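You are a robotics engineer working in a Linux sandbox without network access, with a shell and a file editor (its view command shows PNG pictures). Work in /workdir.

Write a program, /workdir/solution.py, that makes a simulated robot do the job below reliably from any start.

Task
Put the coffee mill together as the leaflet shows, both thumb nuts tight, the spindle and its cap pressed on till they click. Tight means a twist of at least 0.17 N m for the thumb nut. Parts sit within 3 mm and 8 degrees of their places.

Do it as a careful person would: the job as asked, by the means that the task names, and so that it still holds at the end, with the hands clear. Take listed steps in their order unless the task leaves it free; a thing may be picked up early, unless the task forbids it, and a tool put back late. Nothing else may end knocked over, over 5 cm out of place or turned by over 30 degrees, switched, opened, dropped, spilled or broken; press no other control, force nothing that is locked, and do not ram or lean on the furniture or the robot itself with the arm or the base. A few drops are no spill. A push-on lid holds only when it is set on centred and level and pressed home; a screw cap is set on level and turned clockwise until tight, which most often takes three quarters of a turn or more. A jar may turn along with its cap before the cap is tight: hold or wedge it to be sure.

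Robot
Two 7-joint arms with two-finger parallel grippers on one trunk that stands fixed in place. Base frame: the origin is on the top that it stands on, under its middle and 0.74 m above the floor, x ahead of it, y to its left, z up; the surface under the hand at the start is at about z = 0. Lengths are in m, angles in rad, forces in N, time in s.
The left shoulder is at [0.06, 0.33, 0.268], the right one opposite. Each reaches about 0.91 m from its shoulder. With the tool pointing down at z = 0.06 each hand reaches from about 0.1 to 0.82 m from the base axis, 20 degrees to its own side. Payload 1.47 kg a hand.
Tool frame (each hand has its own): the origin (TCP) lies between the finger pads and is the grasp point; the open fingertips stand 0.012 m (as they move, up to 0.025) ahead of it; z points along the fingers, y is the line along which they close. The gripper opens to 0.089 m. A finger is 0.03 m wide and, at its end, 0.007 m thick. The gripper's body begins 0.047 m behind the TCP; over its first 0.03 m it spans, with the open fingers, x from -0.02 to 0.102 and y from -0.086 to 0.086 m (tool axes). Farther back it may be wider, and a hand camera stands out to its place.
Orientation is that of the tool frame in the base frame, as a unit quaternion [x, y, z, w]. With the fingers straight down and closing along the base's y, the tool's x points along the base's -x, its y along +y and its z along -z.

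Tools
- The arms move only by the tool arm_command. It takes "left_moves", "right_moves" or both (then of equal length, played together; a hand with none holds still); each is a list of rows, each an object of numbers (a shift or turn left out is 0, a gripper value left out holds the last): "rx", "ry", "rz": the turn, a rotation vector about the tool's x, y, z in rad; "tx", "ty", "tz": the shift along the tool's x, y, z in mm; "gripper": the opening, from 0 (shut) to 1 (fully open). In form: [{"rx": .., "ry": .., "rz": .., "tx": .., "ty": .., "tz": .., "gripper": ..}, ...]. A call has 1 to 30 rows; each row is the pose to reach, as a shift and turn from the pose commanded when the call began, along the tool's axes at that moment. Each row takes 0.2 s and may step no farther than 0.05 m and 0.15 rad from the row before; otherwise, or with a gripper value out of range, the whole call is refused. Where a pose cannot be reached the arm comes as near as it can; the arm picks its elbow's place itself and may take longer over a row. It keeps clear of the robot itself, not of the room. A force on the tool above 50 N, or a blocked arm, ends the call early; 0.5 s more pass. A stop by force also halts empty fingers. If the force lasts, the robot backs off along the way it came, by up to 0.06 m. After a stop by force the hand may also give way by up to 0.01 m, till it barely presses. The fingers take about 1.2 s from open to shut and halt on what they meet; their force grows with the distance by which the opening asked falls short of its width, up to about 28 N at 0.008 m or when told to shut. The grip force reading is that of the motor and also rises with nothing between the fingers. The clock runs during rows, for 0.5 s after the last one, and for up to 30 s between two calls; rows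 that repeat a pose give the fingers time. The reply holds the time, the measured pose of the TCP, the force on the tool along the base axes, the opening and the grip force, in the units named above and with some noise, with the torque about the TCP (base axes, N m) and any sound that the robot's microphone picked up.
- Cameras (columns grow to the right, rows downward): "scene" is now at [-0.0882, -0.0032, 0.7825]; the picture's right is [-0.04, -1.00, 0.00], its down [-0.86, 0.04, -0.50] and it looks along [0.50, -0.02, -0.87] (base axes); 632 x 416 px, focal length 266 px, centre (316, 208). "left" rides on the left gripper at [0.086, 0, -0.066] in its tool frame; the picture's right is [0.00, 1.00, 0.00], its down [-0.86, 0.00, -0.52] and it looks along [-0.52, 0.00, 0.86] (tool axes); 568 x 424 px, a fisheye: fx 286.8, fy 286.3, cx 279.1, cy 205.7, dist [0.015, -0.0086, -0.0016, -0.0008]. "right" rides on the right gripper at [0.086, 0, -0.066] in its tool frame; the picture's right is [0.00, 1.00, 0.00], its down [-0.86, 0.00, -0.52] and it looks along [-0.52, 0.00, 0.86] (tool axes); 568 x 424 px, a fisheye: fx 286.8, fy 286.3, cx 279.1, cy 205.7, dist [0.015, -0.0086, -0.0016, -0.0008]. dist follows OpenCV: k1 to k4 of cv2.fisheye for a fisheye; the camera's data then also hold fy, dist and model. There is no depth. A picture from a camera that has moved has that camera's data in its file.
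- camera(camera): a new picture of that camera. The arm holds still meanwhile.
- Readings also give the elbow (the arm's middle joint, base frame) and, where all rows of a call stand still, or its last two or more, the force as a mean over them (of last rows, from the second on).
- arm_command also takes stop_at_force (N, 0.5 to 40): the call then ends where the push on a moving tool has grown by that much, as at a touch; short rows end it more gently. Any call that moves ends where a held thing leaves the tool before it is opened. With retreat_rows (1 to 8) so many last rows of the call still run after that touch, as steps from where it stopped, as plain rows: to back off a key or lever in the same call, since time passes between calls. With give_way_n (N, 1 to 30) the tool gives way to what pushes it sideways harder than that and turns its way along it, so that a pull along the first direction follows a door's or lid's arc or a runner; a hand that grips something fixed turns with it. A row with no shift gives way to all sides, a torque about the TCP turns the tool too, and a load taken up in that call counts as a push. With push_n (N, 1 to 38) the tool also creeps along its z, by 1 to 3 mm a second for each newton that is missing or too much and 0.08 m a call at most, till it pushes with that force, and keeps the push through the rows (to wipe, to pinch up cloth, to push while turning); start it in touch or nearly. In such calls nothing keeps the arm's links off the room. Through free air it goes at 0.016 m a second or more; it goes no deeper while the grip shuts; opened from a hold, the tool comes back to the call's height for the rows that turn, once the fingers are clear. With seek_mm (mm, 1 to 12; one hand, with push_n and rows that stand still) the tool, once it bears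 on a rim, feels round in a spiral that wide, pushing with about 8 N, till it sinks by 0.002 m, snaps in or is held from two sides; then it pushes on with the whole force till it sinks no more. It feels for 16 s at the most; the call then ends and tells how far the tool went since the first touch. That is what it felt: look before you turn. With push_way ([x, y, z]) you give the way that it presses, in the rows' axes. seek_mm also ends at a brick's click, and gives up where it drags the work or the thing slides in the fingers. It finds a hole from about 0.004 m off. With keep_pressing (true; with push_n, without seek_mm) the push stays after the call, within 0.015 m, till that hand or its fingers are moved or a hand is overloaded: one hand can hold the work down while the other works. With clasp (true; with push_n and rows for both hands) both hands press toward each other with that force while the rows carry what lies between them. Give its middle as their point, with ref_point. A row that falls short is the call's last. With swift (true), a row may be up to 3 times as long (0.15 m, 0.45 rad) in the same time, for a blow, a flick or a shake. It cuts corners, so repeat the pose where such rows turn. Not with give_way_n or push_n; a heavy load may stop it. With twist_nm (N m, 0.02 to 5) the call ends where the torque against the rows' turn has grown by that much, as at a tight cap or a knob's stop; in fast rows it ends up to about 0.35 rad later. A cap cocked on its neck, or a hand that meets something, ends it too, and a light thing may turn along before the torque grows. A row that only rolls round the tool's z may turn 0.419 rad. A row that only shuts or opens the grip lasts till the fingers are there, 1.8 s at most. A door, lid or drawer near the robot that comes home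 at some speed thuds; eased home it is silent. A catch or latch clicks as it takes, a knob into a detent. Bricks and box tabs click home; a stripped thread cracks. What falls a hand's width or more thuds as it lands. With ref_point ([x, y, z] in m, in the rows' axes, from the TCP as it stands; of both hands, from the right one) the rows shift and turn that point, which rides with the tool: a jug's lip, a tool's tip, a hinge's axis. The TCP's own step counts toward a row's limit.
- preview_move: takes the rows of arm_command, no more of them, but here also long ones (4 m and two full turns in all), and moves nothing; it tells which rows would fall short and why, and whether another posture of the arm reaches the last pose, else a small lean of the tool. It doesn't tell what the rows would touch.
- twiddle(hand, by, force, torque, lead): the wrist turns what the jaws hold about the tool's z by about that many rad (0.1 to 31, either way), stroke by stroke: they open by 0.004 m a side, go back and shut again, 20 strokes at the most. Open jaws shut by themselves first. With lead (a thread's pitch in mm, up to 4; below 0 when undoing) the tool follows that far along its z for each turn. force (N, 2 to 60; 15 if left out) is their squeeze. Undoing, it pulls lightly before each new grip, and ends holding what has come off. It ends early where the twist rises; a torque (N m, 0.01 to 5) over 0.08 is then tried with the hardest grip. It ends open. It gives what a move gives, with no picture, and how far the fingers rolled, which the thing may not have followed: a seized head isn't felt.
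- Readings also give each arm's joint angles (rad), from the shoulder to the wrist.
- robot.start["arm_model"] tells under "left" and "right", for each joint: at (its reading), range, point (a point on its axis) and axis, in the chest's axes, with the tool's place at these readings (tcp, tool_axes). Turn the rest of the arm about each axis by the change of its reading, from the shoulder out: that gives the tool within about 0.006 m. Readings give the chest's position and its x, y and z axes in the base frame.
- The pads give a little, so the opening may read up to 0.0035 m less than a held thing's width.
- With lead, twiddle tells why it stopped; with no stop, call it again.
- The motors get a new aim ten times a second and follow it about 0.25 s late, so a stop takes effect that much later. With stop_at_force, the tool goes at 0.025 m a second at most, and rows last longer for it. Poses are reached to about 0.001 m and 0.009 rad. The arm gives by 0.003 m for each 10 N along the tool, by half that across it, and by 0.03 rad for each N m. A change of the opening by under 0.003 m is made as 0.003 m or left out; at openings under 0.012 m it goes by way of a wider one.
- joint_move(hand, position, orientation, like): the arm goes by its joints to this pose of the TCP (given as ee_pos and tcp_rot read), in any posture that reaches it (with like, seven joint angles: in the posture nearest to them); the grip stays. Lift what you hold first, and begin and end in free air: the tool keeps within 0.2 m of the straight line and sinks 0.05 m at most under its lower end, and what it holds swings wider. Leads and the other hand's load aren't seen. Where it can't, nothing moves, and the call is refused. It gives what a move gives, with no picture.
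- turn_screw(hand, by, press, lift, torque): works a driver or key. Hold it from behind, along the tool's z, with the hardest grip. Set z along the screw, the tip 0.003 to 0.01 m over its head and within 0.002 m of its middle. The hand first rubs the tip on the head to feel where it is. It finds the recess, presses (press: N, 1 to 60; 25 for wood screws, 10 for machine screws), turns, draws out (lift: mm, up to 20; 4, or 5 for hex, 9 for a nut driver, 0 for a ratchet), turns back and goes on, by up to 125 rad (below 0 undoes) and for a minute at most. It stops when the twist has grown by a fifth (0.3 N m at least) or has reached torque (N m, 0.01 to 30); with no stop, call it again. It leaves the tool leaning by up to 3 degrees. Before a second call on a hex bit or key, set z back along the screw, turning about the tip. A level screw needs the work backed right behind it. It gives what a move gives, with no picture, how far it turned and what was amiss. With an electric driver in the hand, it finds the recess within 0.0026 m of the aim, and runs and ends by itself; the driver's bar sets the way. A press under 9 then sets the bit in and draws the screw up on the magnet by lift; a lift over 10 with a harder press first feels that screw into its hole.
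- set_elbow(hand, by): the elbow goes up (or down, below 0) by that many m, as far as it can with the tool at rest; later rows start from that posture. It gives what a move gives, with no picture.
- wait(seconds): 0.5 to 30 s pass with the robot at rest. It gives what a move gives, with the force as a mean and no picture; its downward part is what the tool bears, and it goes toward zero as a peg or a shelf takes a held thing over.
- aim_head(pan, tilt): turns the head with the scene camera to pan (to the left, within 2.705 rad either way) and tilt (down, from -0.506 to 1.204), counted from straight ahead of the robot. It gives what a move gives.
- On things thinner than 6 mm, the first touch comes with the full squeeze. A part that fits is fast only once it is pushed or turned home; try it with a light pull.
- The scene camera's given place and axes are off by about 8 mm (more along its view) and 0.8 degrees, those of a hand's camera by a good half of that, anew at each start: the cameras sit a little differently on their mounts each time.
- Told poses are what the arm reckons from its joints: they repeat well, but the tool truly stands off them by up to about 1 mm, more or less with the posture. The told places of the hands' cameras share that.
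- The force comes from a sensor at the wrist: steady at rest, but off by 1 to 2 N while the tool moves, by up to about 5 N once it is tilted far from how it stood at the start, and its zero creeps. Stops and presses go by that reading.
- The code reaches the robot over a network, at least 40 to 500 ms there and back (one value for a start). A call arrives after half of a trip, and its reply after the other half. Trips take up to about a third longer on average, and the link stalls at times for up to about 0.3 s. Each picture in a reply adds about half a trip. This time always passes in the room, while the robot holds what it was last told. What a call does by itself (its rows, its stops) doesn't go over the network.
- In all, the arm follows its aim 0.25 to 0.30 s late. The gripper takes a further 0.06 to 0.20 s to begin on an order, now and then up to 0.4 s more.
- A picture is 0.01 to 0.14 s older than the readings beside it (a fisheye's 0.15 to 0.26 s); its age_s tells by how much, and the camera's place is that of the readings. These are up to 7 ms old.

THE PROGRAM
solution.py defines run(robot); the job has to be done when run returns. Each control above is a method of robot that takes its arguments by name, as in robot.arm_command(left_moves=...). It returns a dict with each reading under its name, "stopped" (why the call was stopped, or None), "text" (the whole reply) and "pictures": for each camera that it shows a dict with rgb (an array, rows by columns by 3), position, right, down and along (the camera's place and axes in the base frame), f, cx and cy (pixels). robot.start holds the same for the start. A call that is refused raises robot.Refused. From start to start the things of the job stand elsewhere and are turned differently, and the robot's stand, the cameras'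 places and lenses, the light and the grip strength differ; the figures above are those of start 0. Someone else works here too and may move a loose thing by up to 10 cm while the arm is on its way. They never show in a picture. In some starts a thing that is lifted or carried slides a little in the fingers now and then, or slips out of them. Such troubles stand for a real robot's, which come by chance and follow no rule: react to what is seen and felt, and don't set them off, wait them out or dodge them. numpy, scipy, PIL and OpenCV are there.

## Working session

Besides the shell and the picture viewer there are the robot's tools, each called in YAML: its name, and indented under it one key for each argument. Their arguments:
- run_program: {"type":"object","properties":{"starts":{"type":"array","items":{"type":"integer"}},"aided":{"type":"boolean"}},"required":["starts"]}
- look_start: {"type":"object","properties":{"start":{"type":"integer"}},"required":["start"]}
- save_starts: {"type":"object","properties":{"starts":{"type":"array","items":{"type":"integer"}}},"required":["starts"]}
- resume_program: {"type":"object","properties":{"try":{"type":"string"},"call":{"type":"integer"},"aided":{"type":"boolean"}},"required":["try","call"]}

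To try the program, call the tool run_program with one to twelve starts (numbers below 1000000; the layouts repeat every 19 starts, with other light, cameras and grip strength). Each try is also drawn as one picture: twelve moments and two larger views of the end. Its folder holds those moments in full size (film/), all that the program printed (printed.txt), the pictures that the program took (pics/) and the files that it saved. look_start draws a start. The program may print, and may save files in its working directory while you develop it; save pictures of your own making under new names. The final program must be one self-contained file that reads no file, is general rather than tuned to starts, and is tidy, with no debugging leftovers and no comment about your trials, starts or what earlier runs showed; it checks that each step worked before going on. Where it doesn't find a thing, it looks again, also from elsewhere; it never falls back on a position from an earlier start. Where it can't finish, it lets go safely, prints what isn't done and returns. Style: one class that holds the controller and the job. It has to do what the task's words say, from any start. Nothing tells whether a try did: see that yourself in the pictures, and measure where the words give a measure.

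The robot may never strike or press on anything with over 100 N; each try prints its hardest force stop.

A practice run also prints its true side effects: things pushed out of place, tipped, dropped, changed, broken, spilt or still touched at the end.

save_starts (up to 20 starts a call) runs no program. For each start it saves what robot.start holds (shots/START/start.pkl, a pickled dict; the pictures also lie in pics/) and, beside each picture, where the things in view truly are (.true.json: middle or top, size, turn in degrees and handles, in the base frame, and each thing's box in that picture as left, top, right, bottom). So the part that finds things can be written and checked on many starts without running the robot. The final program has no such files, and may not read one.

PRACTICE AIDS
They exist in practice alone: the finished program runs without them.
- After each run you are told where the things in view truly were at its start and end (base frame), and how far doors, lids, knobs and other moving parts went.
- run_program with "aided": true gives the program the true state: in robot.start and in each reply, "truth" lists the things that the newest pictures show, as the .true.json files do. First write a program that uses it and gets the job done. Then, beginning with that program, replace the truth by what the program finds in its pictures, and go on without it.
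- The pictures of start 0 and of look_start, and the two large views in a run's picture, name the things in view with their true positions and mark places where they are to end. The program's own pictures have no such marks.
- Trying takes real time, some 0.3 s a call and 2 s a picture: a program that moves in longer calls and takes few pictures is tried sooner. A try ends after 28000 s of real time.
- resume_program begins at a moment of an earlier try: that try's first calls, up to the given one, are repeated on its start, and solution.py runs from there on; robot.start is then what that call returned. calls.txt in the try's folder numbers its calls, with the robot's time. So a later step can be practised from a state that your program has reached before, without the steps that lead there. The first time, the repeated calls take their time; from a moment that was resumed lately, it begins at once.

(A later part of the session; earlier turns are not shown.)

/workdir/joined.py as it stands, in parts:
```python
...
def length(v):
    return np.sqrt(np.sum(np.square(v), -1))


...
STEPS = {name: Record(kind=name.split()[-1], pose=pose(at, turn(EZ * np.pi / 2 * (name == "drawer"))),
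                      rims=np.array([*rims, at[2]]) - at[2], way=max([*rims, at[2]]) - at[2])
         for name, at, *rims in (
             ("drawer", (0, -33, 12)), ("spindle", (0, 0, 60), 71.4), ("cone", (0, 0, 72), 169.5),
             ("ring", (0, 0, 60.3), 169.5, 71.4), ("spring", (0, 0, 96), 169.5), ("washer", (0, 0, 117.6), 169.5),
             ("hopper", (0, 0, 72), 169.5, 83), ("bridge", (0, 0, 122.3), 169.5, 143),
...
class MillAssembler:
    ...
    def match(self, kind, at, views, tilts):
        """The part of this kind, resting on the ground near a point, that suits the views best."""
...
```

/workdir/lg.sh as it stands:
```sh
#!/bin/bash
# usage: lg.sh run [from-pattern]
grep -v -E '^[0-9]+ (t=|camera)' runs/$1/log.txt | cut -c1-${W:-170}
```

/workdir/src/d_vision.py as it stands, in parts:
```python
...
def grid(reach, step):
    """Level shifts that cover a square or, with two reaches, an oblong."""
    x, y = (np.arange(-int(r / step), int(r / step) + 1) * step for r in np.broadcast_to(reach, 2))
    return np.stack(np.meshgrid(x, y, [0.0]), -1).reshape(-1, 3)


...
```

```bash
cd /workdir && ./lg.sh 025_start31 | sed -n '/checkpoint collar/,$p' | cut -c1-110 | awk '/poke/{n++; if(n>6 && n%2) next} !/poke/{n=0} {print}'; grep -n 'pop' runs/025_start31/log.txt | cut -c1-330
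```

```text
--- checkpoint collar after call 414 t 1038.3
  plan collar | collar collar right 9 11.733333333333334 1.9
  located collar [ 0.23 -0.57 -0.  ] 0.9 0.9
  grasp off [ 0.07  0.02 -0.14] opening 29.7 29.8
    TRUE hold collar [-0.36  0.35 -0.15] tilt 0 0.1 
    TRUE hold collar [ 0.15 -0.29 -0.63] tilt 0 0.1 
  case [-0.84 -0.2  -0.06] 0.41
  in hand [-1.11  0.54  0.   -0.06  0.  ] [-1.73  0.52 -1.33 -2.53 -0.  ] 0.11 0.03
  poke [0. 0.] [-0.21 -0.7 ] 39.5 [0.53 0.08 0.3 ] False
  poke [0.4 0.2] [ 0.15 -0.72] 39.3 [ 0.89  0.06 -0.5 ] False
  poke [-0.6  0.2] [-0.54  0.26] 40.4 [0.83 0.37 0.2 ] False
  poke [1. 0.] [ 0.54 -0.39] 39.1 [ 0.58 -0.01  0.2 ] False
  poke [-1.2 -0.2] [-2.43 -0.26] 40.8 [-0.14  0.04  0.  ] False
  poke [0.6 0.6] [-0.1   0.51] 40.2 [0.31 0.06 0.3 ] False
  poke [ 1.6 -0.4] [ 1.46 -0.78] 38.5 [-0.1   0.17 -0.9 ] False
  poke [-0.8 -0.4] [-1.99 -0.81] 40.5 [0.62 0.13 0.4 ] False
  poke [1.8 0. ] [ 1.01 -0.8 ] 38.4 [ 0.25 -0.43 -0.5 ] False
  poke [ 2.  -0.2] [ 1.29 -0.29] 39.4 [ 0.22  0.01 -0.1 ] False
  poke [ 2.2 -0.4] [ 1.51 -0.86] 38.4 [-2.21 -1.17 -1.6 ] False
Trouble at 1122 s, with the collar: the collar would not go on.
    TRUE hold collar [ 1.61  0.98 -0.13] tilt 1 0.3 
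  case [ 0.05 -0.72 -0.  ] 0.42
  in hand [-0.17  0.01 -0.04 -0.03 -0.  ] [-1.29  0.   -0.04  5.3   0.  ] 0.03 -0.04
  poke [0. 0.] [-0.43 -0.42] 39.3 [0.7 0.1 0.3] False
  poke [1. 0.] [ 0.56 -0.12] 0.1 [0.4 0.1 0.6] False
  seated [-0.57 -0.05 -0.45 -0.03  0.  ] 0.4 126
--- checkpoint crank after call 475 t 1138.2
  plan crank | crank crank right 14 8.358333333333334 2.8
  located crank [ 0.06  0.42 -0.  ] 1.03 0.86
  grasp off [-0.27  0.2   0.34] opening 19.6 19.8
    TRUE hold crank [-0.44 -0.31 -0.16] tilt 0 0.4 
    TRUE hold crank [-0.    0.83 -0.02] tilt 1 0.1 
  case [-0.58  0.5   0.48] 0.34
  in hand [ 0.34 -0.24 -0.07  0.05 -0.05] [ 0.37 -0.22 -0.18  1.    0.57] 0.0 -0.01
  poke [0. 0.] [-0.3   0.08] 21.4 [ 0.74 -0.32  0.2 ] False
  poke [0.8 0. ] [ 0.45 -0.02] 20.6 [ 0.49 -0.75 -0.7 ] False
  poke [1. 0.] [ 0.82 -0.58] 11.7 [ 0.24 -0.37 -1.4 ] False
  poke [ 0.66 -0.25] [ 0.7  -0.39] 11.1 [ 0.37 -1.15 -0.1 ] False
  poke [ 1.   -0.46] [ 0.61 -0.34] 1.2 [-0.16 -1.07  0.4 ] False
  seated [-0.33 -0.11  1.24  5.33 -4.13] 0.42 175
--- checkpoint cap after call 505 t 1183.5
  plan cap | cap cap left 9 9.614583333333332 2.1
  located cap [ 0.58 -0.13 -0.  ] 1.01 0.76
  grasp off [ 0.04  0.49 -0.32] opening 16.7 17.1
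    TRUE hold cap [0.69 0.54 0.32] tilt 0 0.4 
    TRUE hold cap [ 0.92  0.42 -0.65] tilt 0 0.1 
  case [ 0.24 -0.08 -0.42] 0.49
  in hand [ 0.04 -0.66 -0.18  0.19 -0.  ] [-0.45 -0.68  0.19  3.98  0.  ] 0.02 -0.02
  poke [0. 0.] [-0.13 -0.35] 9.3 [-0.8   0.11 -0.  ] False
  poke [0.6 0.2] [1.16 0.23] 8.1 [-0.6   0.47 -0.  ] False
  poke [0.4 0.2] [-0.31  0.52] 8.6 [-0.45  0.64 -0.2 ] False
  poke [ 0.8 -0.2] [ 0.11 -0.21] 8.8 [-0.55  0.25 -0.  ] False
  poke [1.4 0. ] [1.24 0.52] 0.7 [-0.82  0.42  0.2 ] False
  pressed 12 True [-0.2 -1.1  0.4]
  seated [-0.08 -0.68  0.08  0.12  0.  ] 0.68 117
--- checkpoint grip after call 535 t 1232.0
  plan grip | grip grip right 25 26.5 2.2
  located grip [ 0.08 -0.22 -0.  ] 0.84 0.73
  grasp off [ 0.06 -0.31  0.15] opening 24.9 24.5
    TRUE hold grip [ 0.13  0.18 -0.6 ] tilt 0 0.3 
    TRUE hold grip [ 0.17 -0.25 -0.43] tilt 6 5.4 
  case [1.02 0.08 0.49] 0.38
  in hand [-1.05  0.39 -0.51 -0.16  0.  ] [-1.47  0.4  -0.91 -0.92 -0.  ] 0.02 0.01
  crank [ 0.02  0.13  0.44  0.24 -0.1  -6.17] 0.3
  poke [0. 0.] [0.32 0.3 ] 17.3 [-0.07 -0.08 -0.5 ] False
  poke [-0.4  0.2] [ 0.1  -0.09] 15.2 [0.07 0.07 0.4 ] False
  poke [-0.04 -0.07] [-0.09  0.01] 15.1 [-0.09 -0.04  0.5 ] False
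  poke [-0.01  0.07] [-1.09  0.03] 15.1 [0.51 0.15 0.61] False
  poke [-1.07  0.17] [-0.81 -0.02] 15.0 [ 0.19 -0.1   0.21] False
  poke [-0.2  0. ] [0.41 0.5 ] 15.2 [-0.03 -0.12  0.6 ] False
  poke [ 0.6 -0.2] [0.34 0.09] 15.2 [-0.06 -0.25  0.71] False
  poke [1. 0.] [ 0.56 -0.38] 15.1 [ 0.41 -0.05  0.61] False
  poke [-0.4 -0.6] [-0.41 -0.57] 15.4 [ 0.24 -0.16  0.71] False
  poke [1.2 0.2] [ 1.46 -0.1 ] 15.1 [0.24 0.18 0.2 ] False
  poke [-1.6  0.2] [-1.44  0.16] 15.3 [ 0.07 -0.44  0.12] False
Trouble at 1301 s, with the grip: the grip would not go on.
    TRUE hold grip [ 0.77  0.22 -0.91] tilt 2 2.4 
  case [ 0.74 -0.88 -0.02] 0.54
  in hand [-0.65  0.08 -0.41 -0.04  0.  ] [-1.38  0.08 -0.82 -0.38 -0.  ] 0.02 0.0
  crank [-0.18 -0.22  0.09  0.08 -0.17 -1.94] 0.29
  poke [0. 0.] [0.15 0.78] 14.8 [0.82 0.66 0.54] False
  poke [-0.07  0.82] [-0.13  1.01] 14.8 [1.06 0.53 0.85] False
  poke [-0.28  1.17] [-0.28  1.17] 14.8 [0.69 0.73 0.93] False
  poke [-0.34  1.05] [-0.29  0.13] 14.9 [0.85 0.88 0.84] False
  poke [0.6 0. ] [ 0.91 -0.04] 14.8 [0.95 0.91 0.85] False
  poke [-1.2  0. ] [-0.56 -1.  ] 14.4 [0.7  0.42 0.23] False
  seated [-0.45 -1.   -0.15 -0.12  0.  ] 0.13 193
--- checkpoint spindle after call 604 t 1326.1
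  case [-0.63  1.17 -0.22] 0.41
  pressed 22 True [-0.7  0.1  0.4]
  on top -0.2541831600327953
--- checkpoint cap after call 612 t 1340.6
  case [-0.11  0.18  0.05] 0.41
  pressed 22 False [0.3 0.  0.5]
  pressed 32 False [-0.1  0.   0.8]
  on top 0.14599273687386471
--- checkpoint grip after call 621 t 1359.0
  seated [-1.39 -2.72 -0.79 -0.38 -0.  ] 0.39 398
The coffee mill is put together.
671:551 t=1257.6 arm_command right {'stop_at_force': 2.5, 'rows': 16, 'last': {'tx': 12.58, 'ty': -0.32, 'tz': 26.79}} p [203.7, 28.2, 210.1] F [-0.1, 0.0, -0.5] M [-0.01, -0.02, 0.0] o 24.9 g 22.9 heard: pop, pop stopped in row 8 (right hand): the force on the tool changed by as much as was asked; the commanded pose now lies on
```

```bash
cd /workdir && cat > t_poke.py <<'E'
import glob,re,numpy as np,pickle
np.set_printoptions(precision=2,suppress=True,linewidth=170)
def arr(s): return np.array([float(x) for x in s.split()])
def load(pat='runs/02[1-9]*/log.txt'):
  D=[]
  for f in sorted(glob.glob(pat)):
    cur=None; kind=None; tries=0
    for l in open(f):
        m=re.match(r'(?:  plan )?[a-z ]+ \| (\w+) .*(left|right) (-?\d+)',l)
        if m: kind=m[1]; lean=int(m[3]); tries=0
        if l.startswith('  case'): case=arr(re.findall(r'\[(.*?)\]',l)[0])
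        if 'TRUE hold' in l: true=arr(re.findall(r'\[(.*?)\]',l)[0])
        if l.startswith('  in hand'):
            a=re.findall(r'\[(.*?)\]',l); tries+=1
            cur=dict(run=f.split('/')[1],kind=kind,lean=lean,near=arr(a[0]),case=case,pokes=[],ok=False,tries=tries,true=true); D.append(cur)
        if l.startswith('  poke'):
            a=re.findall(r'\[(.*?)\]',l); cur['pokes'].append((arr(a[0]),arr(a[1]),float(l.split(']')[2].split('[')[0]),arr(a[2])))
        if l.startswith('  seated') and cur: cur['ok']=True; cur=None
  return [d for d in D if d['pokes']]
if __name__=='__main__':
  D=load()
  for k in 'spindle cone ring spring washer hopper bridge nut collar crank cap grip'.split():
    E=[d for d in D if d['kind']==k and d['tries']==1]
    n=[len(d['pokes']) for d in E]; G=[d for d in E if d['ok']]
    at=np.array([d['pokes'][-1][1] for d in G]); dl=np.array([d['near'][:2] for d in G])
    print(f"{k:8} n={len(E)} fail={len(E)-len(G)} pokes mean {np.mean(n):.1f} max {max(n)} first-ok {np.mean(np.array(n)==1):.2f} at mean",at.mean(0),'sd',at.std(0),'| fit mean',dl.mean(0),'sd',dl.std(0),'corr',[round(np.corrcoef(at[:,i],dl[:,i])[0,1],2).item() for i in (0,1)])
E
python t_poke.py
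```

```text
spindle  n=25 fail=0 pokes mean 3.5 max 13 first-ok 0.36 at mean [-0.2   0.14] sd [0.6 0.3] | fit mean [-0.17 -0.23] sd [0.42 0.33] corr [-0.15, -0.44]
cone     n=23 fail=0 pokes mean 1.6 max 4 first-ok 0.65 at mean [0.02 0.08] sd [0.31 0.31] | fit mean [-0.03 -0.17] sd [0.2  0.35] corr [-0.52, -0.19]
ring     n=24 fail=0 pokes mean 2.1 max 9 first-ok 0.67 at mean [ 0.19 -0.03] sd [0.68 0.33] | fit mean [-0.6  -0.17] sd [0.44 0.26] corr [-0.42, -0.21]
spring   n=24 fail=0 pokes mean 3.5 max 12 first-ok 0.38 at mean [-0.5   0.11] sd [0.82 0.43] | fit mean [ 0.11 -0.16] sd [0.53 0.28] corr [-0.38, -0.53]
washer   n=24 fail=0 pokes mean 2.1 max 8 first-ok 0.50 at mean [ 0.17 -0.06] sd [0.62 0.37] | fit mean [-0.49 -0.14] sd [0.43 0.34] corr [-0.68, 0.04]
hopper   n=23 fail=0 pokes mean 1.4 max 3 first-ok 0.78 at mean [ 0.2 -0.2] sd [0.5  0.32] | fit mean [-1.05 -0.17] sd [0.49 0.37] corr [0.03, 0.15]
bridge   n=24 fail=0 pokes mean 1.9 max 9 first-ok 0.62 at mean [ 0.1 -0.1] sd [0.67 0.3 ] | fit mean [-0.36  0.13] sd [0.42 0.46] corr [-0.68, -0.6]
nut      n=47 fail=0 pokes mean 2.0 max 8 first-ok 0.55 at mean [ 0.23 -0.  ] sd [0.55 0.43] | fit mean [-0.44  0.02] sd [0.29 0.36] corr [-0.36, -0.48]
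collar   n=23 fail=3 pokes mean 4.7 max 16 first-ok 0.39 at mean [0.31 0.06] sd [0.61 0.45] | fit mean [-0.51  0.1 ] sd [0.55 0.44] corr [-0.78, -0.73]
crank    n=23 fail=0 pokes mean 2.9 max 12 first-ok 0.43 at mean [ 0.27 -0.15] sd [0.64 0.48] | fit mean [-0.03 -0.05] sd [0.35 0.42] corr [-0.03, -0.34]
cap      n=23 fail=1 pokes mean 4.2 max 16 first-ok 0.43 at mean [0.28 0.03] sd [0.65 0.51] | fit mean [-0.04 -0.01] sd [0.22 0.36] corr [-0.59, -0.55]
grip     n=23 fail=2 pokes mean 3.9 max 16 first-ok 0.48 at mean [ 0.01 -0.02] sd [0.56 0.47] | fit mean [-0.44 -0.01] sd [0.4  0.43] corr [-0.35, -0.04]
```

```bash
cd /workdir && cat > t_poke2.py <<'E'
from t_poke import *
from lib import *
D=load(); spots=grid(4,0.2)[:,:2]
RIM={s.kind:s.rims for s in STEPS.values()}
# depth below the rim against distance from the place where it went in
import collections
tab=collections.defaultdict(list); seqs=[]
for d in D:
    P=d['pokes']; r=RIM[d['kind']]
    for ri in r[:-1]:
        k=[i for i,p in enumerate(P) if -4.5<p[2]-ri<2.5]
        if k and k[-1]+1<len(P) and P[k[-1]+1][2]<ri-4.5:
            h=P[k[-1]+1][1]; seqs.append((d['kind'],ri,[P[i] for i in k],h))
            for i in k: tab[d['kind'],round(ri)].append((length(P[i][1]-h),P[i][2]-ri))
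for k,v in sorted(tab.items()):
    v=np.array(v); print(k,len(v),[ (f'{v[m,1].mean():.1f}±{v[m,1].std():.1f}({m.sum()})' if (m:=(v[:,0]>=a)&(v[:,0]<b)).any() else '-') for a,b in((0,.6),(.6,1.1),(1.1,1.6),(1.6,2.2),(2.2,3),(3,9))])
def post(P,slope,sig,reach,w):
    at=np.array([p[1] for p in P]); aim=np.array([p[0] for p in P]); left=np.array([p[2] for p in P])
    odds=(1+length(spots/[.9,.55])**2/6)**-4
    c=lambda a:0.85*np.exp(-(length(spots-a)/0.65)**4)
    for a,b in zip(at,aim): odds=odds*(1-c(a))*(1-.5*c(b))
    if slope:
        miss=left-slope*np.minimum(length(spots[:,None]-at),reach)
        odds=odds*(w+np.exp(len(left)*(left.var()-miss.var(1))/(2*sig**2)))
    return odds/odds.sum()
for par in [(0,0,0,0),(.9,.45,3,1),(.9,.45,3,.2),(.6,.45,3,.2),(.6,.35,3,.2),(.9,.6,3,.2),(.9,.6,3,0),(1.2,.6,2.5,.2),(.7,.45,4,.2),(.7,.5,3,0)]:
    sc=collections.defaultdict(list)
    for kind,ri,P,h in seqs:
        for n in range(2,len(P)+1): sc[kind].append(np.log(post(P[:n],*par)@np.exp(-(length(spots-h)/0.75)**4)+1e-3))
    print(par,round(np.mean(np.concatenate(list(sc.values()))),2),{k:round(float(np.mean(v)),1) for k,v in sorted(sc.items())})
E
python t_poke2.py
```

```text
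('bridge', 47) 10 ['-1.6±0.1(3)', '-0.7±0.1(3)', '0.3±0.4(3)', '0.2±0.0(1)', '-', '-']
('cap', 9) 58 ['-1.2±0.4(13)', '-0.8±0.6(22)', '-0.1±0.4(10)', '0.5±0.5(9)', '0.9±0.5(2)', '0.8±0.2(2)']
('collar', 40) 54 ['-2.2±0.8(6)', '-1.5±0.7(20)', '-1.1±0.7(11)', '-0.5±0.6(8)', '-0.5±0.7(6)', '-0.1±0.1(3)']
('cone', 98) 4 ['-', '-1.5±0.3(3)', '-1.1±0.0(1)', '-', '-', '-']
('crank', 22) 36 ['-1.6±1.3(4)', '-1.6±0.6(19)', '-0.8±0.9(3)', '0.1±0.6(8)', '1.0±0.0(2)', '-']
('grip', 20) 38 ['-2.8±0.8(6)', '-2.7±0.5(13)', '-1.4±1.3(5)', '-1.9±0.7(10)', '-1.8±0.1(2)', '-1.2±0.2(2)']
('hopper', 11) 14 ['-1.1±0.0(1)', '-0.7±0.8(3)', '-0.5±0.9(5)', '-0.3±0.5(3)', '0.3±0.1(2)', '-']
('nut', 8) 48 ['-1.5±0.5(13)', '-1.4±0.5(23)', '-0.9±0.3(7)', '-0.4±0.2(3)', '-0.1±0.1(2)', '-']
('ring', 11) 26 ['-2.2±0.8(3)', '-1.6±0.3(10)', '-1.1±0.5(7)', '-0.9±0.2(5)', '-', '-0.2±0.0(1)']
('spindle', 11) 48 ['-1.3±0.5(12)', '-1.1±0.4(17)', '-1.0±0.5(11)', '-0.7±0.6(7)', '0.3±0.0(1)', '-']
('spring', 74) 51 ['-1.1±0.2(9)', '-1.2±0.6(7)', '-0.5±0.4(10)', '0.2±0.3(12)', '0.4±0.3(8)', '0.5±0.2(5)']
('washer', 52) 25 ['-1.2±0.2(3)', '-1.1±0.3(7)', '-0.8±0.8(8)', '-1.6±0.9(4)', '-1.5±0.0(2)', '-1.5±0.0(1)']
(0, 0, 0, 0) -2.46 {'bridge': -2.3, 'cap': -2.9, 'collar': -3.0, 'cone': -1.9, 'crank': -2.3, 'grip': -2.4, 'hopper': -1.6, 'nut': -2.1, 'ring': -1.9, 'spindle': -2.0, 'spring': -2.6, 'washer': -2.3}
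(0.9, 0.45, 3, 1) -1.83 {'bridge': -1.2, 'cap': -1.7, 'collar': -1.9, 'cone': -1.8, 'crank': -1.6, 'grip': -2.6, 'hopper': -1.6, 'nut': -1.8, 'ring': -1.4, 'spindle': -2.0, 'spring': -1.7, 'washer': -1.9}
(0.9, 0.45, 3, 0.2) -1.75 {'bridge': -1.2, 'cap': -1.6, 'collar': -1.7, 'cone': -1.7, 'crank': -1.5, 'grip': -2.6, 'hopper': -1.6, 'nut': -1.7, 'ring': -1.4, 'spindle': -2.0, 'spring': -1.6, 'washer': -1.7}
(0.6, 0.45, 3, 0.2) -1.74 {'bridge': -1.2, 'cap': -1.7, 'collar': -1.7, 'cone': -1.8, 'crank': -1.6, 'grip': -2.4, 'hopper': -1.5, 'nut': -1.7, 'ring': -1.4, 'spindle': -2.0, 'spring': -1.5, 'washer': -1.8}
(0.6, 0.35, 3, 0.2) -1.67 {'bridge': -1.1, 'cap': -1.5, 'collar': -1.6, 'cone': -1.7, 'crank': -1.4, 'grip': -2.6, 'hopper': -1.6, 'nut': -1.6, 'ring': -1.4, 'spindle': -2.1, 'spring': -1.3, 'washer': -1.7}
(0.9, 0.6, 3, 0.2) -1.84 {'bridge': -1.3, 'cap': -1.8, 'collar': -1.9, 'cone': -1.8, 'crank': -1.6, 'grip': -2.4, 'hopper': -1.5, 'nut': -1.8, 'ring': -1.5, 'spindle': -2.0, 'spring': -1.7, 'washer': -1.9}
(0.9, 0.6, 3, 0) -1.78 {'bridge': -1.3, 'cap': -1.7, 'collar': -1.8, 'cone': -1.8, 'crank': -1.6, 'grip': -2.4, 'hopper': -1.5, 'nut': -1.7, 'ring': -1.5, 'spindle': -2.0, 'spring': -1.6, 'washer': -1.8}
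(1.2, 0.6, 2.5, 0.2) -1.81 {'bridge': -1.3, 'cap': -1.7, 'collar': -1.9, 'cone': -1.8, 'crank': -1.7, 'grip': -2.5, 'hopper': -1.6, 'nut': -1.7, 'ring': -1.5, 'spindle': -2.0, 'spring': -1.6, 'washer': -1.8}
(0.7, 0.45, 4, 0.2) -1.8 {'bridge': -1.3, 'cap': -1.7, 'collar': -1.8, 'cone': -1.8, 'crank': -1.5, 'grip': -2.5, 'hopper': -1.5, 'nut': -1.7, 'ring': -1.5, 'spindle': -2.0, 'spring': -1.7, 'washer': -1.8}
(0.7, 0.5, 3, 0) -1.73 {'bridge': -1.2, 'cap': -1.7, 'collar': -1.7, 'cone': -1.8, 'crank': -1.6, 'grip': -2.4, 'hopper': -1.5, 'nut': -1.7, 'ring': -1.4, 'spindle': -2.0, 'spring': -1.5, 'washer': -1.8}
```

```bash
cd /workdir && grep -n -B12 -A3 'in 0.2 0 0 42' runs/025_start21/log.txt | cut -c1-250; grep -h '^  in -\?[0-9]' runs/02[1-5]*/log.txt | awk '{print $2,$3,$4,$5}' | tr '\n' ';'; echo;  ./lg.sh 025_start23 | sed -n '/checkpoint crank/,/checkpoint cap/p' | cut -c1-200
```

```text
130-138 t=266.5 arm_command right {'rows': 4, 'last': {'tx': 0.13, 'ty': 0.08, 'tz': -55.0}} p [191.3, 152.4, 91.7] F [0.2, 0.2, -0.4] M [-0.03, 0.02, 0.01] o 56.4 g 27.1 
131-139 t=267.5 arm_command right {'rows': 2, 'last': {'tx': 0.12, 'ty': 0.07, 'tz': -48.3}} p [191.4, 152.5, 140.4] F [-0.1, 0.4, -0.6] M [-0.06, -0.02, 0.01] o 56.4 g 27.6 
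132-140 t=273.1 joint_move right {} p [176.6, -97.0, 139.9] F [0.0, 0.3, -0.2] M [-0.05, -0.02, 0.01] o 56.4 g 27.5 
133-141 t=274.1 arm_command right {'rows': 2, 'last': {'tx': -1.55, 'ty': 0.4, 'tz': 44.03, 'rx': -0.01}} p [177.3, -96.3, 96.0] F [-0.7, 0.7, -0.1] M [-0.11, -0.1, 0.02] o 56.4 g 26.9 
134-143 camera right shot 32
135-    TRUE hold drawer [ 1.7  -0.24 -0.47] tilt 1 1.5 
136-  case [ 0.16 -1.22  0.13] 0.45
137-  in hand [ 0.17 -0.36  0.13 -0.02 -0.  ] [ 0.13 -0.36  0.18 -0.03 -0.  ] -0.0 0.0
138-144 t=277.5 arm_command right {'stop_at_force': 5, 'rows': 5, 'last': {'tx': 0.79, 'ty': -0.22, 'tz': 33.22, 'rx': 0.01}} p [175.2, -97.1, 62.3] F [-0.3, 0.4, -0.1] M [-0.06, -0.05, 0.02] o 56.4 g 27.7 
139-145 t=279.6 arm_command right {'stop_at_force': 3.0, 'rows': 9, 'last': {'tx': -0.91, 'ty': -0.33, 'tz': 18.28, 'rz': -0.01}} p [176.5, -96.9, 50.9] F [-0.3, 0.3, 0.6] M [-0.05, -0.05, 0.02] o 56.4 g 27.0 stopped in row 8 (right hand): the force 
140-146 t=280.6 arm_command right {'rows': 2, 'last': {'tx': 0.9, 'ty': -0.06, 'tz': 0.02}} p [175.6, -97.7, 51.3] F [-0.2, 0.4, -0.1] M [-0.06, -0.04, 0.01] o 56.4 g 27.2 
141-147 t=282.6 arm_command right {'stop_at_force': 5, 'rows': 18, 'last': {'tx': -53.28, 'ty': 0.69, 'tz': 0.62, 'ry': -0.03, 'rz': -0.01}} p [185.2, -93.2, 50.8] F [0.0, 0.3, 0.4] M [-0.01, -0.06, 0.0] o 56.4 g 27.4 stopped in row 7 (right hand): t
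142:  in 0.2 0 0 42.7 [-0.28  0.11  0.4 ]
143-148 t=283.6 arm_command right {'rows': 2, 'last': {'tx': 10.35, 'ty': -0.36, 'tz': 0.18}} p [175.6, -97.3, 50.9] F [0.0, 0.7, 0.4] M [-0.05, -0.03, 0.01] o 56.4 g 26.8 
144-149 t=284.7 arm_command right {'rows': 2, 'last': {'tx': -0.11, 'ty': -0.01, 'tz': 0.8}} p [175.7, -97.5, 50.6] F [0.0, 0.3, 0.1] M [-0.01, -0.02, 0.03] o 56.4 g 27.5 
145-150 t=287.5 arm_command right {'stop_at_force': 5, 'rows': 18, 'last': {'tx': -53.11, 'ty': 0.41, 'tz': 1.07, 'ry': -0.02}} p [193.6, -90.4, 50.3] F [0.1, -0.1, 0.8] M [0.0, -0.06, 0.0] o 56.4 g 26.8 stopped in row 11 (right hand): the force on t
0.3 0.9 0 45.3;0.3 1.8 0 45.4;0.3 0.9 1.5 45.3;0.3 0.9 -1.5 45.0;0.3 0 0 -0.5;-0.1 0.9 0 -0.3;-0.0 0 0 -0.7;-0.6 0 0 0.1;-0.4 0 0 -0.4;-0.6 0 0 43.3;-0.6 -0.8 0 16.1;-0.6 0.8 0 -0.3;0.4 0 0 0.5;-0.1 0 0 46.3;-0.1 -0.8 0 46.2;-0.1 0.8 0 46.1;-0.1 0 1.5 46.0;-0.1 0 -1.5 -0.3;-2.0 0 0 19.1;-2.0 -0.8 0 16.4;-2.0 0.8 0 47.7;-2.0 0 1.5 44.0;-2.0 0 -1.5 43.9;-2.1 0 0 -0.2;40.0 0 0 47.5;40.0 -0.8 0 47.6;40.0 0.8 0 47.3;40.0 0 1.5 47.6;40.0 0 -1.5 47.3;-0.4 0 0 0.3;6.7 0 0 17.4;6.7 -0.8 0 10.9;0.6 0 0 0.3;-0.8 0 0 45.4;-0.8 -0.8 0 45.1;-0.8 0.8 0 -0.7;-0.2 0 0 0.7;0.0 0 0 -0.8;0.2 0 0 -0.4;0.5 0 0 45.8;0.5 -0.8 0 0.1;2.1 0 0 -0.4;0.2 0 0 42.7;0.2 -0.8 0 33.8;0.2 0.8 0 55.0;0.2 0 1.5 42.7;0.2 0 -1.5 43.1;-0.3 0 0 13.8;-0.3 -0.8 0 21.1;-0.3 0.8 0 54.5;-0.3 0 1.5 42.9;-0.3 0 -1.5 42.9;-0.2 0 0 4.2;-0.1 0 0 -0.1;0.3 0 0 -0.2;0.4 0 0 -0.1;0.8 0 0 -1.0;-1.8 0 0 -0.3;7.4 0 0 -0.3;-0.4 0 0 45.1;-0.4 -0.8 0 0.6;-0.3 0 0 45.9;-0.3 -0.8 0 0.6;-1.1 0 0 -0.5;
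--- checkpoint crank after call 423 t 1052.5
  plan crank | crank crank right 0 9.095833333333333 1.4
  located crank [-0.29  0.57 -0.  ] 1.0 1.03
  grasp off [ 0.26 -0.45 -0.51] opening 19.2 19.8
    TRUE hold crank [ 0.21 -0.48 -0.61] tilt 1 0.5 
Trouble at 1072 s, with the crank: the crank slipped out of the fingers.
  known [] missing ['crank']
  known [('crank', 0.69, 101)] missing []
  inspected [('crank', 0.68, 100), ('crank', 0.49, 0), ('crank', 0.68, 96)]
    TRUE crank [0.306, -0.146, 0.008] tilt 126 | believed [[305.8, -148.1, 10.5]]
  dragged [25.  0.  0.] [25.25 -0.1  -1.16]
  inspected [('crank', 0.23, 90), ('crank', 0.38, 0), ('crank', 0.54, 90)]
    TRUE crank [0.306, -0.144, 0.008] tilt 90 | believed [[305.2, -142.6, 9.3]]
Trouble at 1232 s, with the crank: no grip was found for the crank.
  inspected [('crank', np.float64(0.5), 96), ('crank', np.float64(0.5), 0), ('crank', np.float64(0.5), 96)]
    TRUE crank [0.306, -0.144, 0.008] tilt 90 | believed [[306.7, -143.2, 9.4]]
Trouble at 1257 s, with the crank: no grip was found for the crank.
  inspected [('crank', np.float64(0.34), 97), ('crank', np.float64(0.13), 0), ('crank', np.float64(0.32), 97)]
    TRUE crank [0.306, -0.144, 0.008] tilt 90 | believed []
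  known [] missing ['crank']
  known [] missing ['crank']
  known [] missing ['crank']
Trouble at 1436 s, with the crank: the crank was not found.
  known [('crank', 0.66, 95)] missing []
  inspected [('crank', 0.62, 95), ('crank', 0.52, 0), ('crank', 0.67, 90)]
    TRUE crank [0.306, -0.144, 0.008] tilt 90 | believed [[306.6, -143.2, 9.5]]
  dragged [50.  0.  0.] [50.49 -0.04 -0.53]
  inspected [('crank', 0.55, 90), ('crank', 0.44, 0), ('crank', 0.57, 90)]
    TRUE crank [0.354, -0.145, 0.008] tilt 90 | believed [[353.9, -143.0, 9.5]]
Trouble at 1516 s, with the crank: no grip was found for the crank.
  inspected [('crank', np.float64(0.41), 90), ('crank', np.float64(0.26), 0), ('crank', np.float64(0.41), 90)]
    TRUE crank [0.354, -0.145, 0.008] tilt 90 | believed []
  known [] missing ['crank']
  known [] missing ['crank']
  known [] missing ['crank']
Trouble at 1696 s, with the crank: the crank was not found.
  known [('crank', 0.8, 97)] missing []
  inspected [('crank', 0.62, 103), ('crank', 0.45, 0), ('crank', 0.61, 90)]
    TRUE crank [0.354, -0.145, 0.008] tilt 90 | believed [[354.0, -143.5, 8.1]]
  dragged [49.24  8.68  0.  ] [49.04  9.78 -3.54]
  inspected [('crank', 0.69, 90), ('crank', 0.5, 0), ('crank', 0.69, 90)]
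    TRUE crank [0.402, -0.137, 0.008] tilt 90 | believed [[401.6, -135.7, 8.1]]
  dragged [ 0. 50.  0.] [ 1.74 50.67 -0.41]
  inspected [('crank', 0.62, 98), ('crank', 0.41, 0), ('crank', 0.63, 98)]
    TRUE crank [0.402, -0.087, 0.008] tilt 90 | believed [[402.2, -84.9, 8.2]]
  dragged [ 0. 25.  0.] [-0.64 25.91 -3.97]
  inspected [('crank', 0.12, 103), ('crank', 0.91, 0), ('crank', 0.49, 76)]
    TRUE crank [0.402, -0.073, 0.013] tilt 0 | believed [[401.9, -72.9, 12.5]]
  plan crank | crank crank right 0 7.375 0.9
  located crank [ 0.19 -0.04 -0.  ] 0.96 0.91
  grasp off [0.53 0.44 0.19] opening 19.2 19.8
    TRUE hold crank [-0.25  0.44 -0.57] tilt 0 0.3 
    TRUE hold crank [ 0.05  0.46 -0.39] tilt 0 0.3 
  case [ 0.1  -0.08  0.28] 0.31
  in hand [-0.6  -0.55 -0.2  -0.27  0.73] [-0.13 -0.27 -0.09 -2.82  0.53] -0.03 0.0
  poke [0. 0.] [0.41 0.32] -0.1 [ 0.24 -0.58  1.2 ] False
  seated [-0.89  0.07  0.71  5.54  0.38] 0.39 236
--- checkpoint cap after call 779 t 1890.0
```

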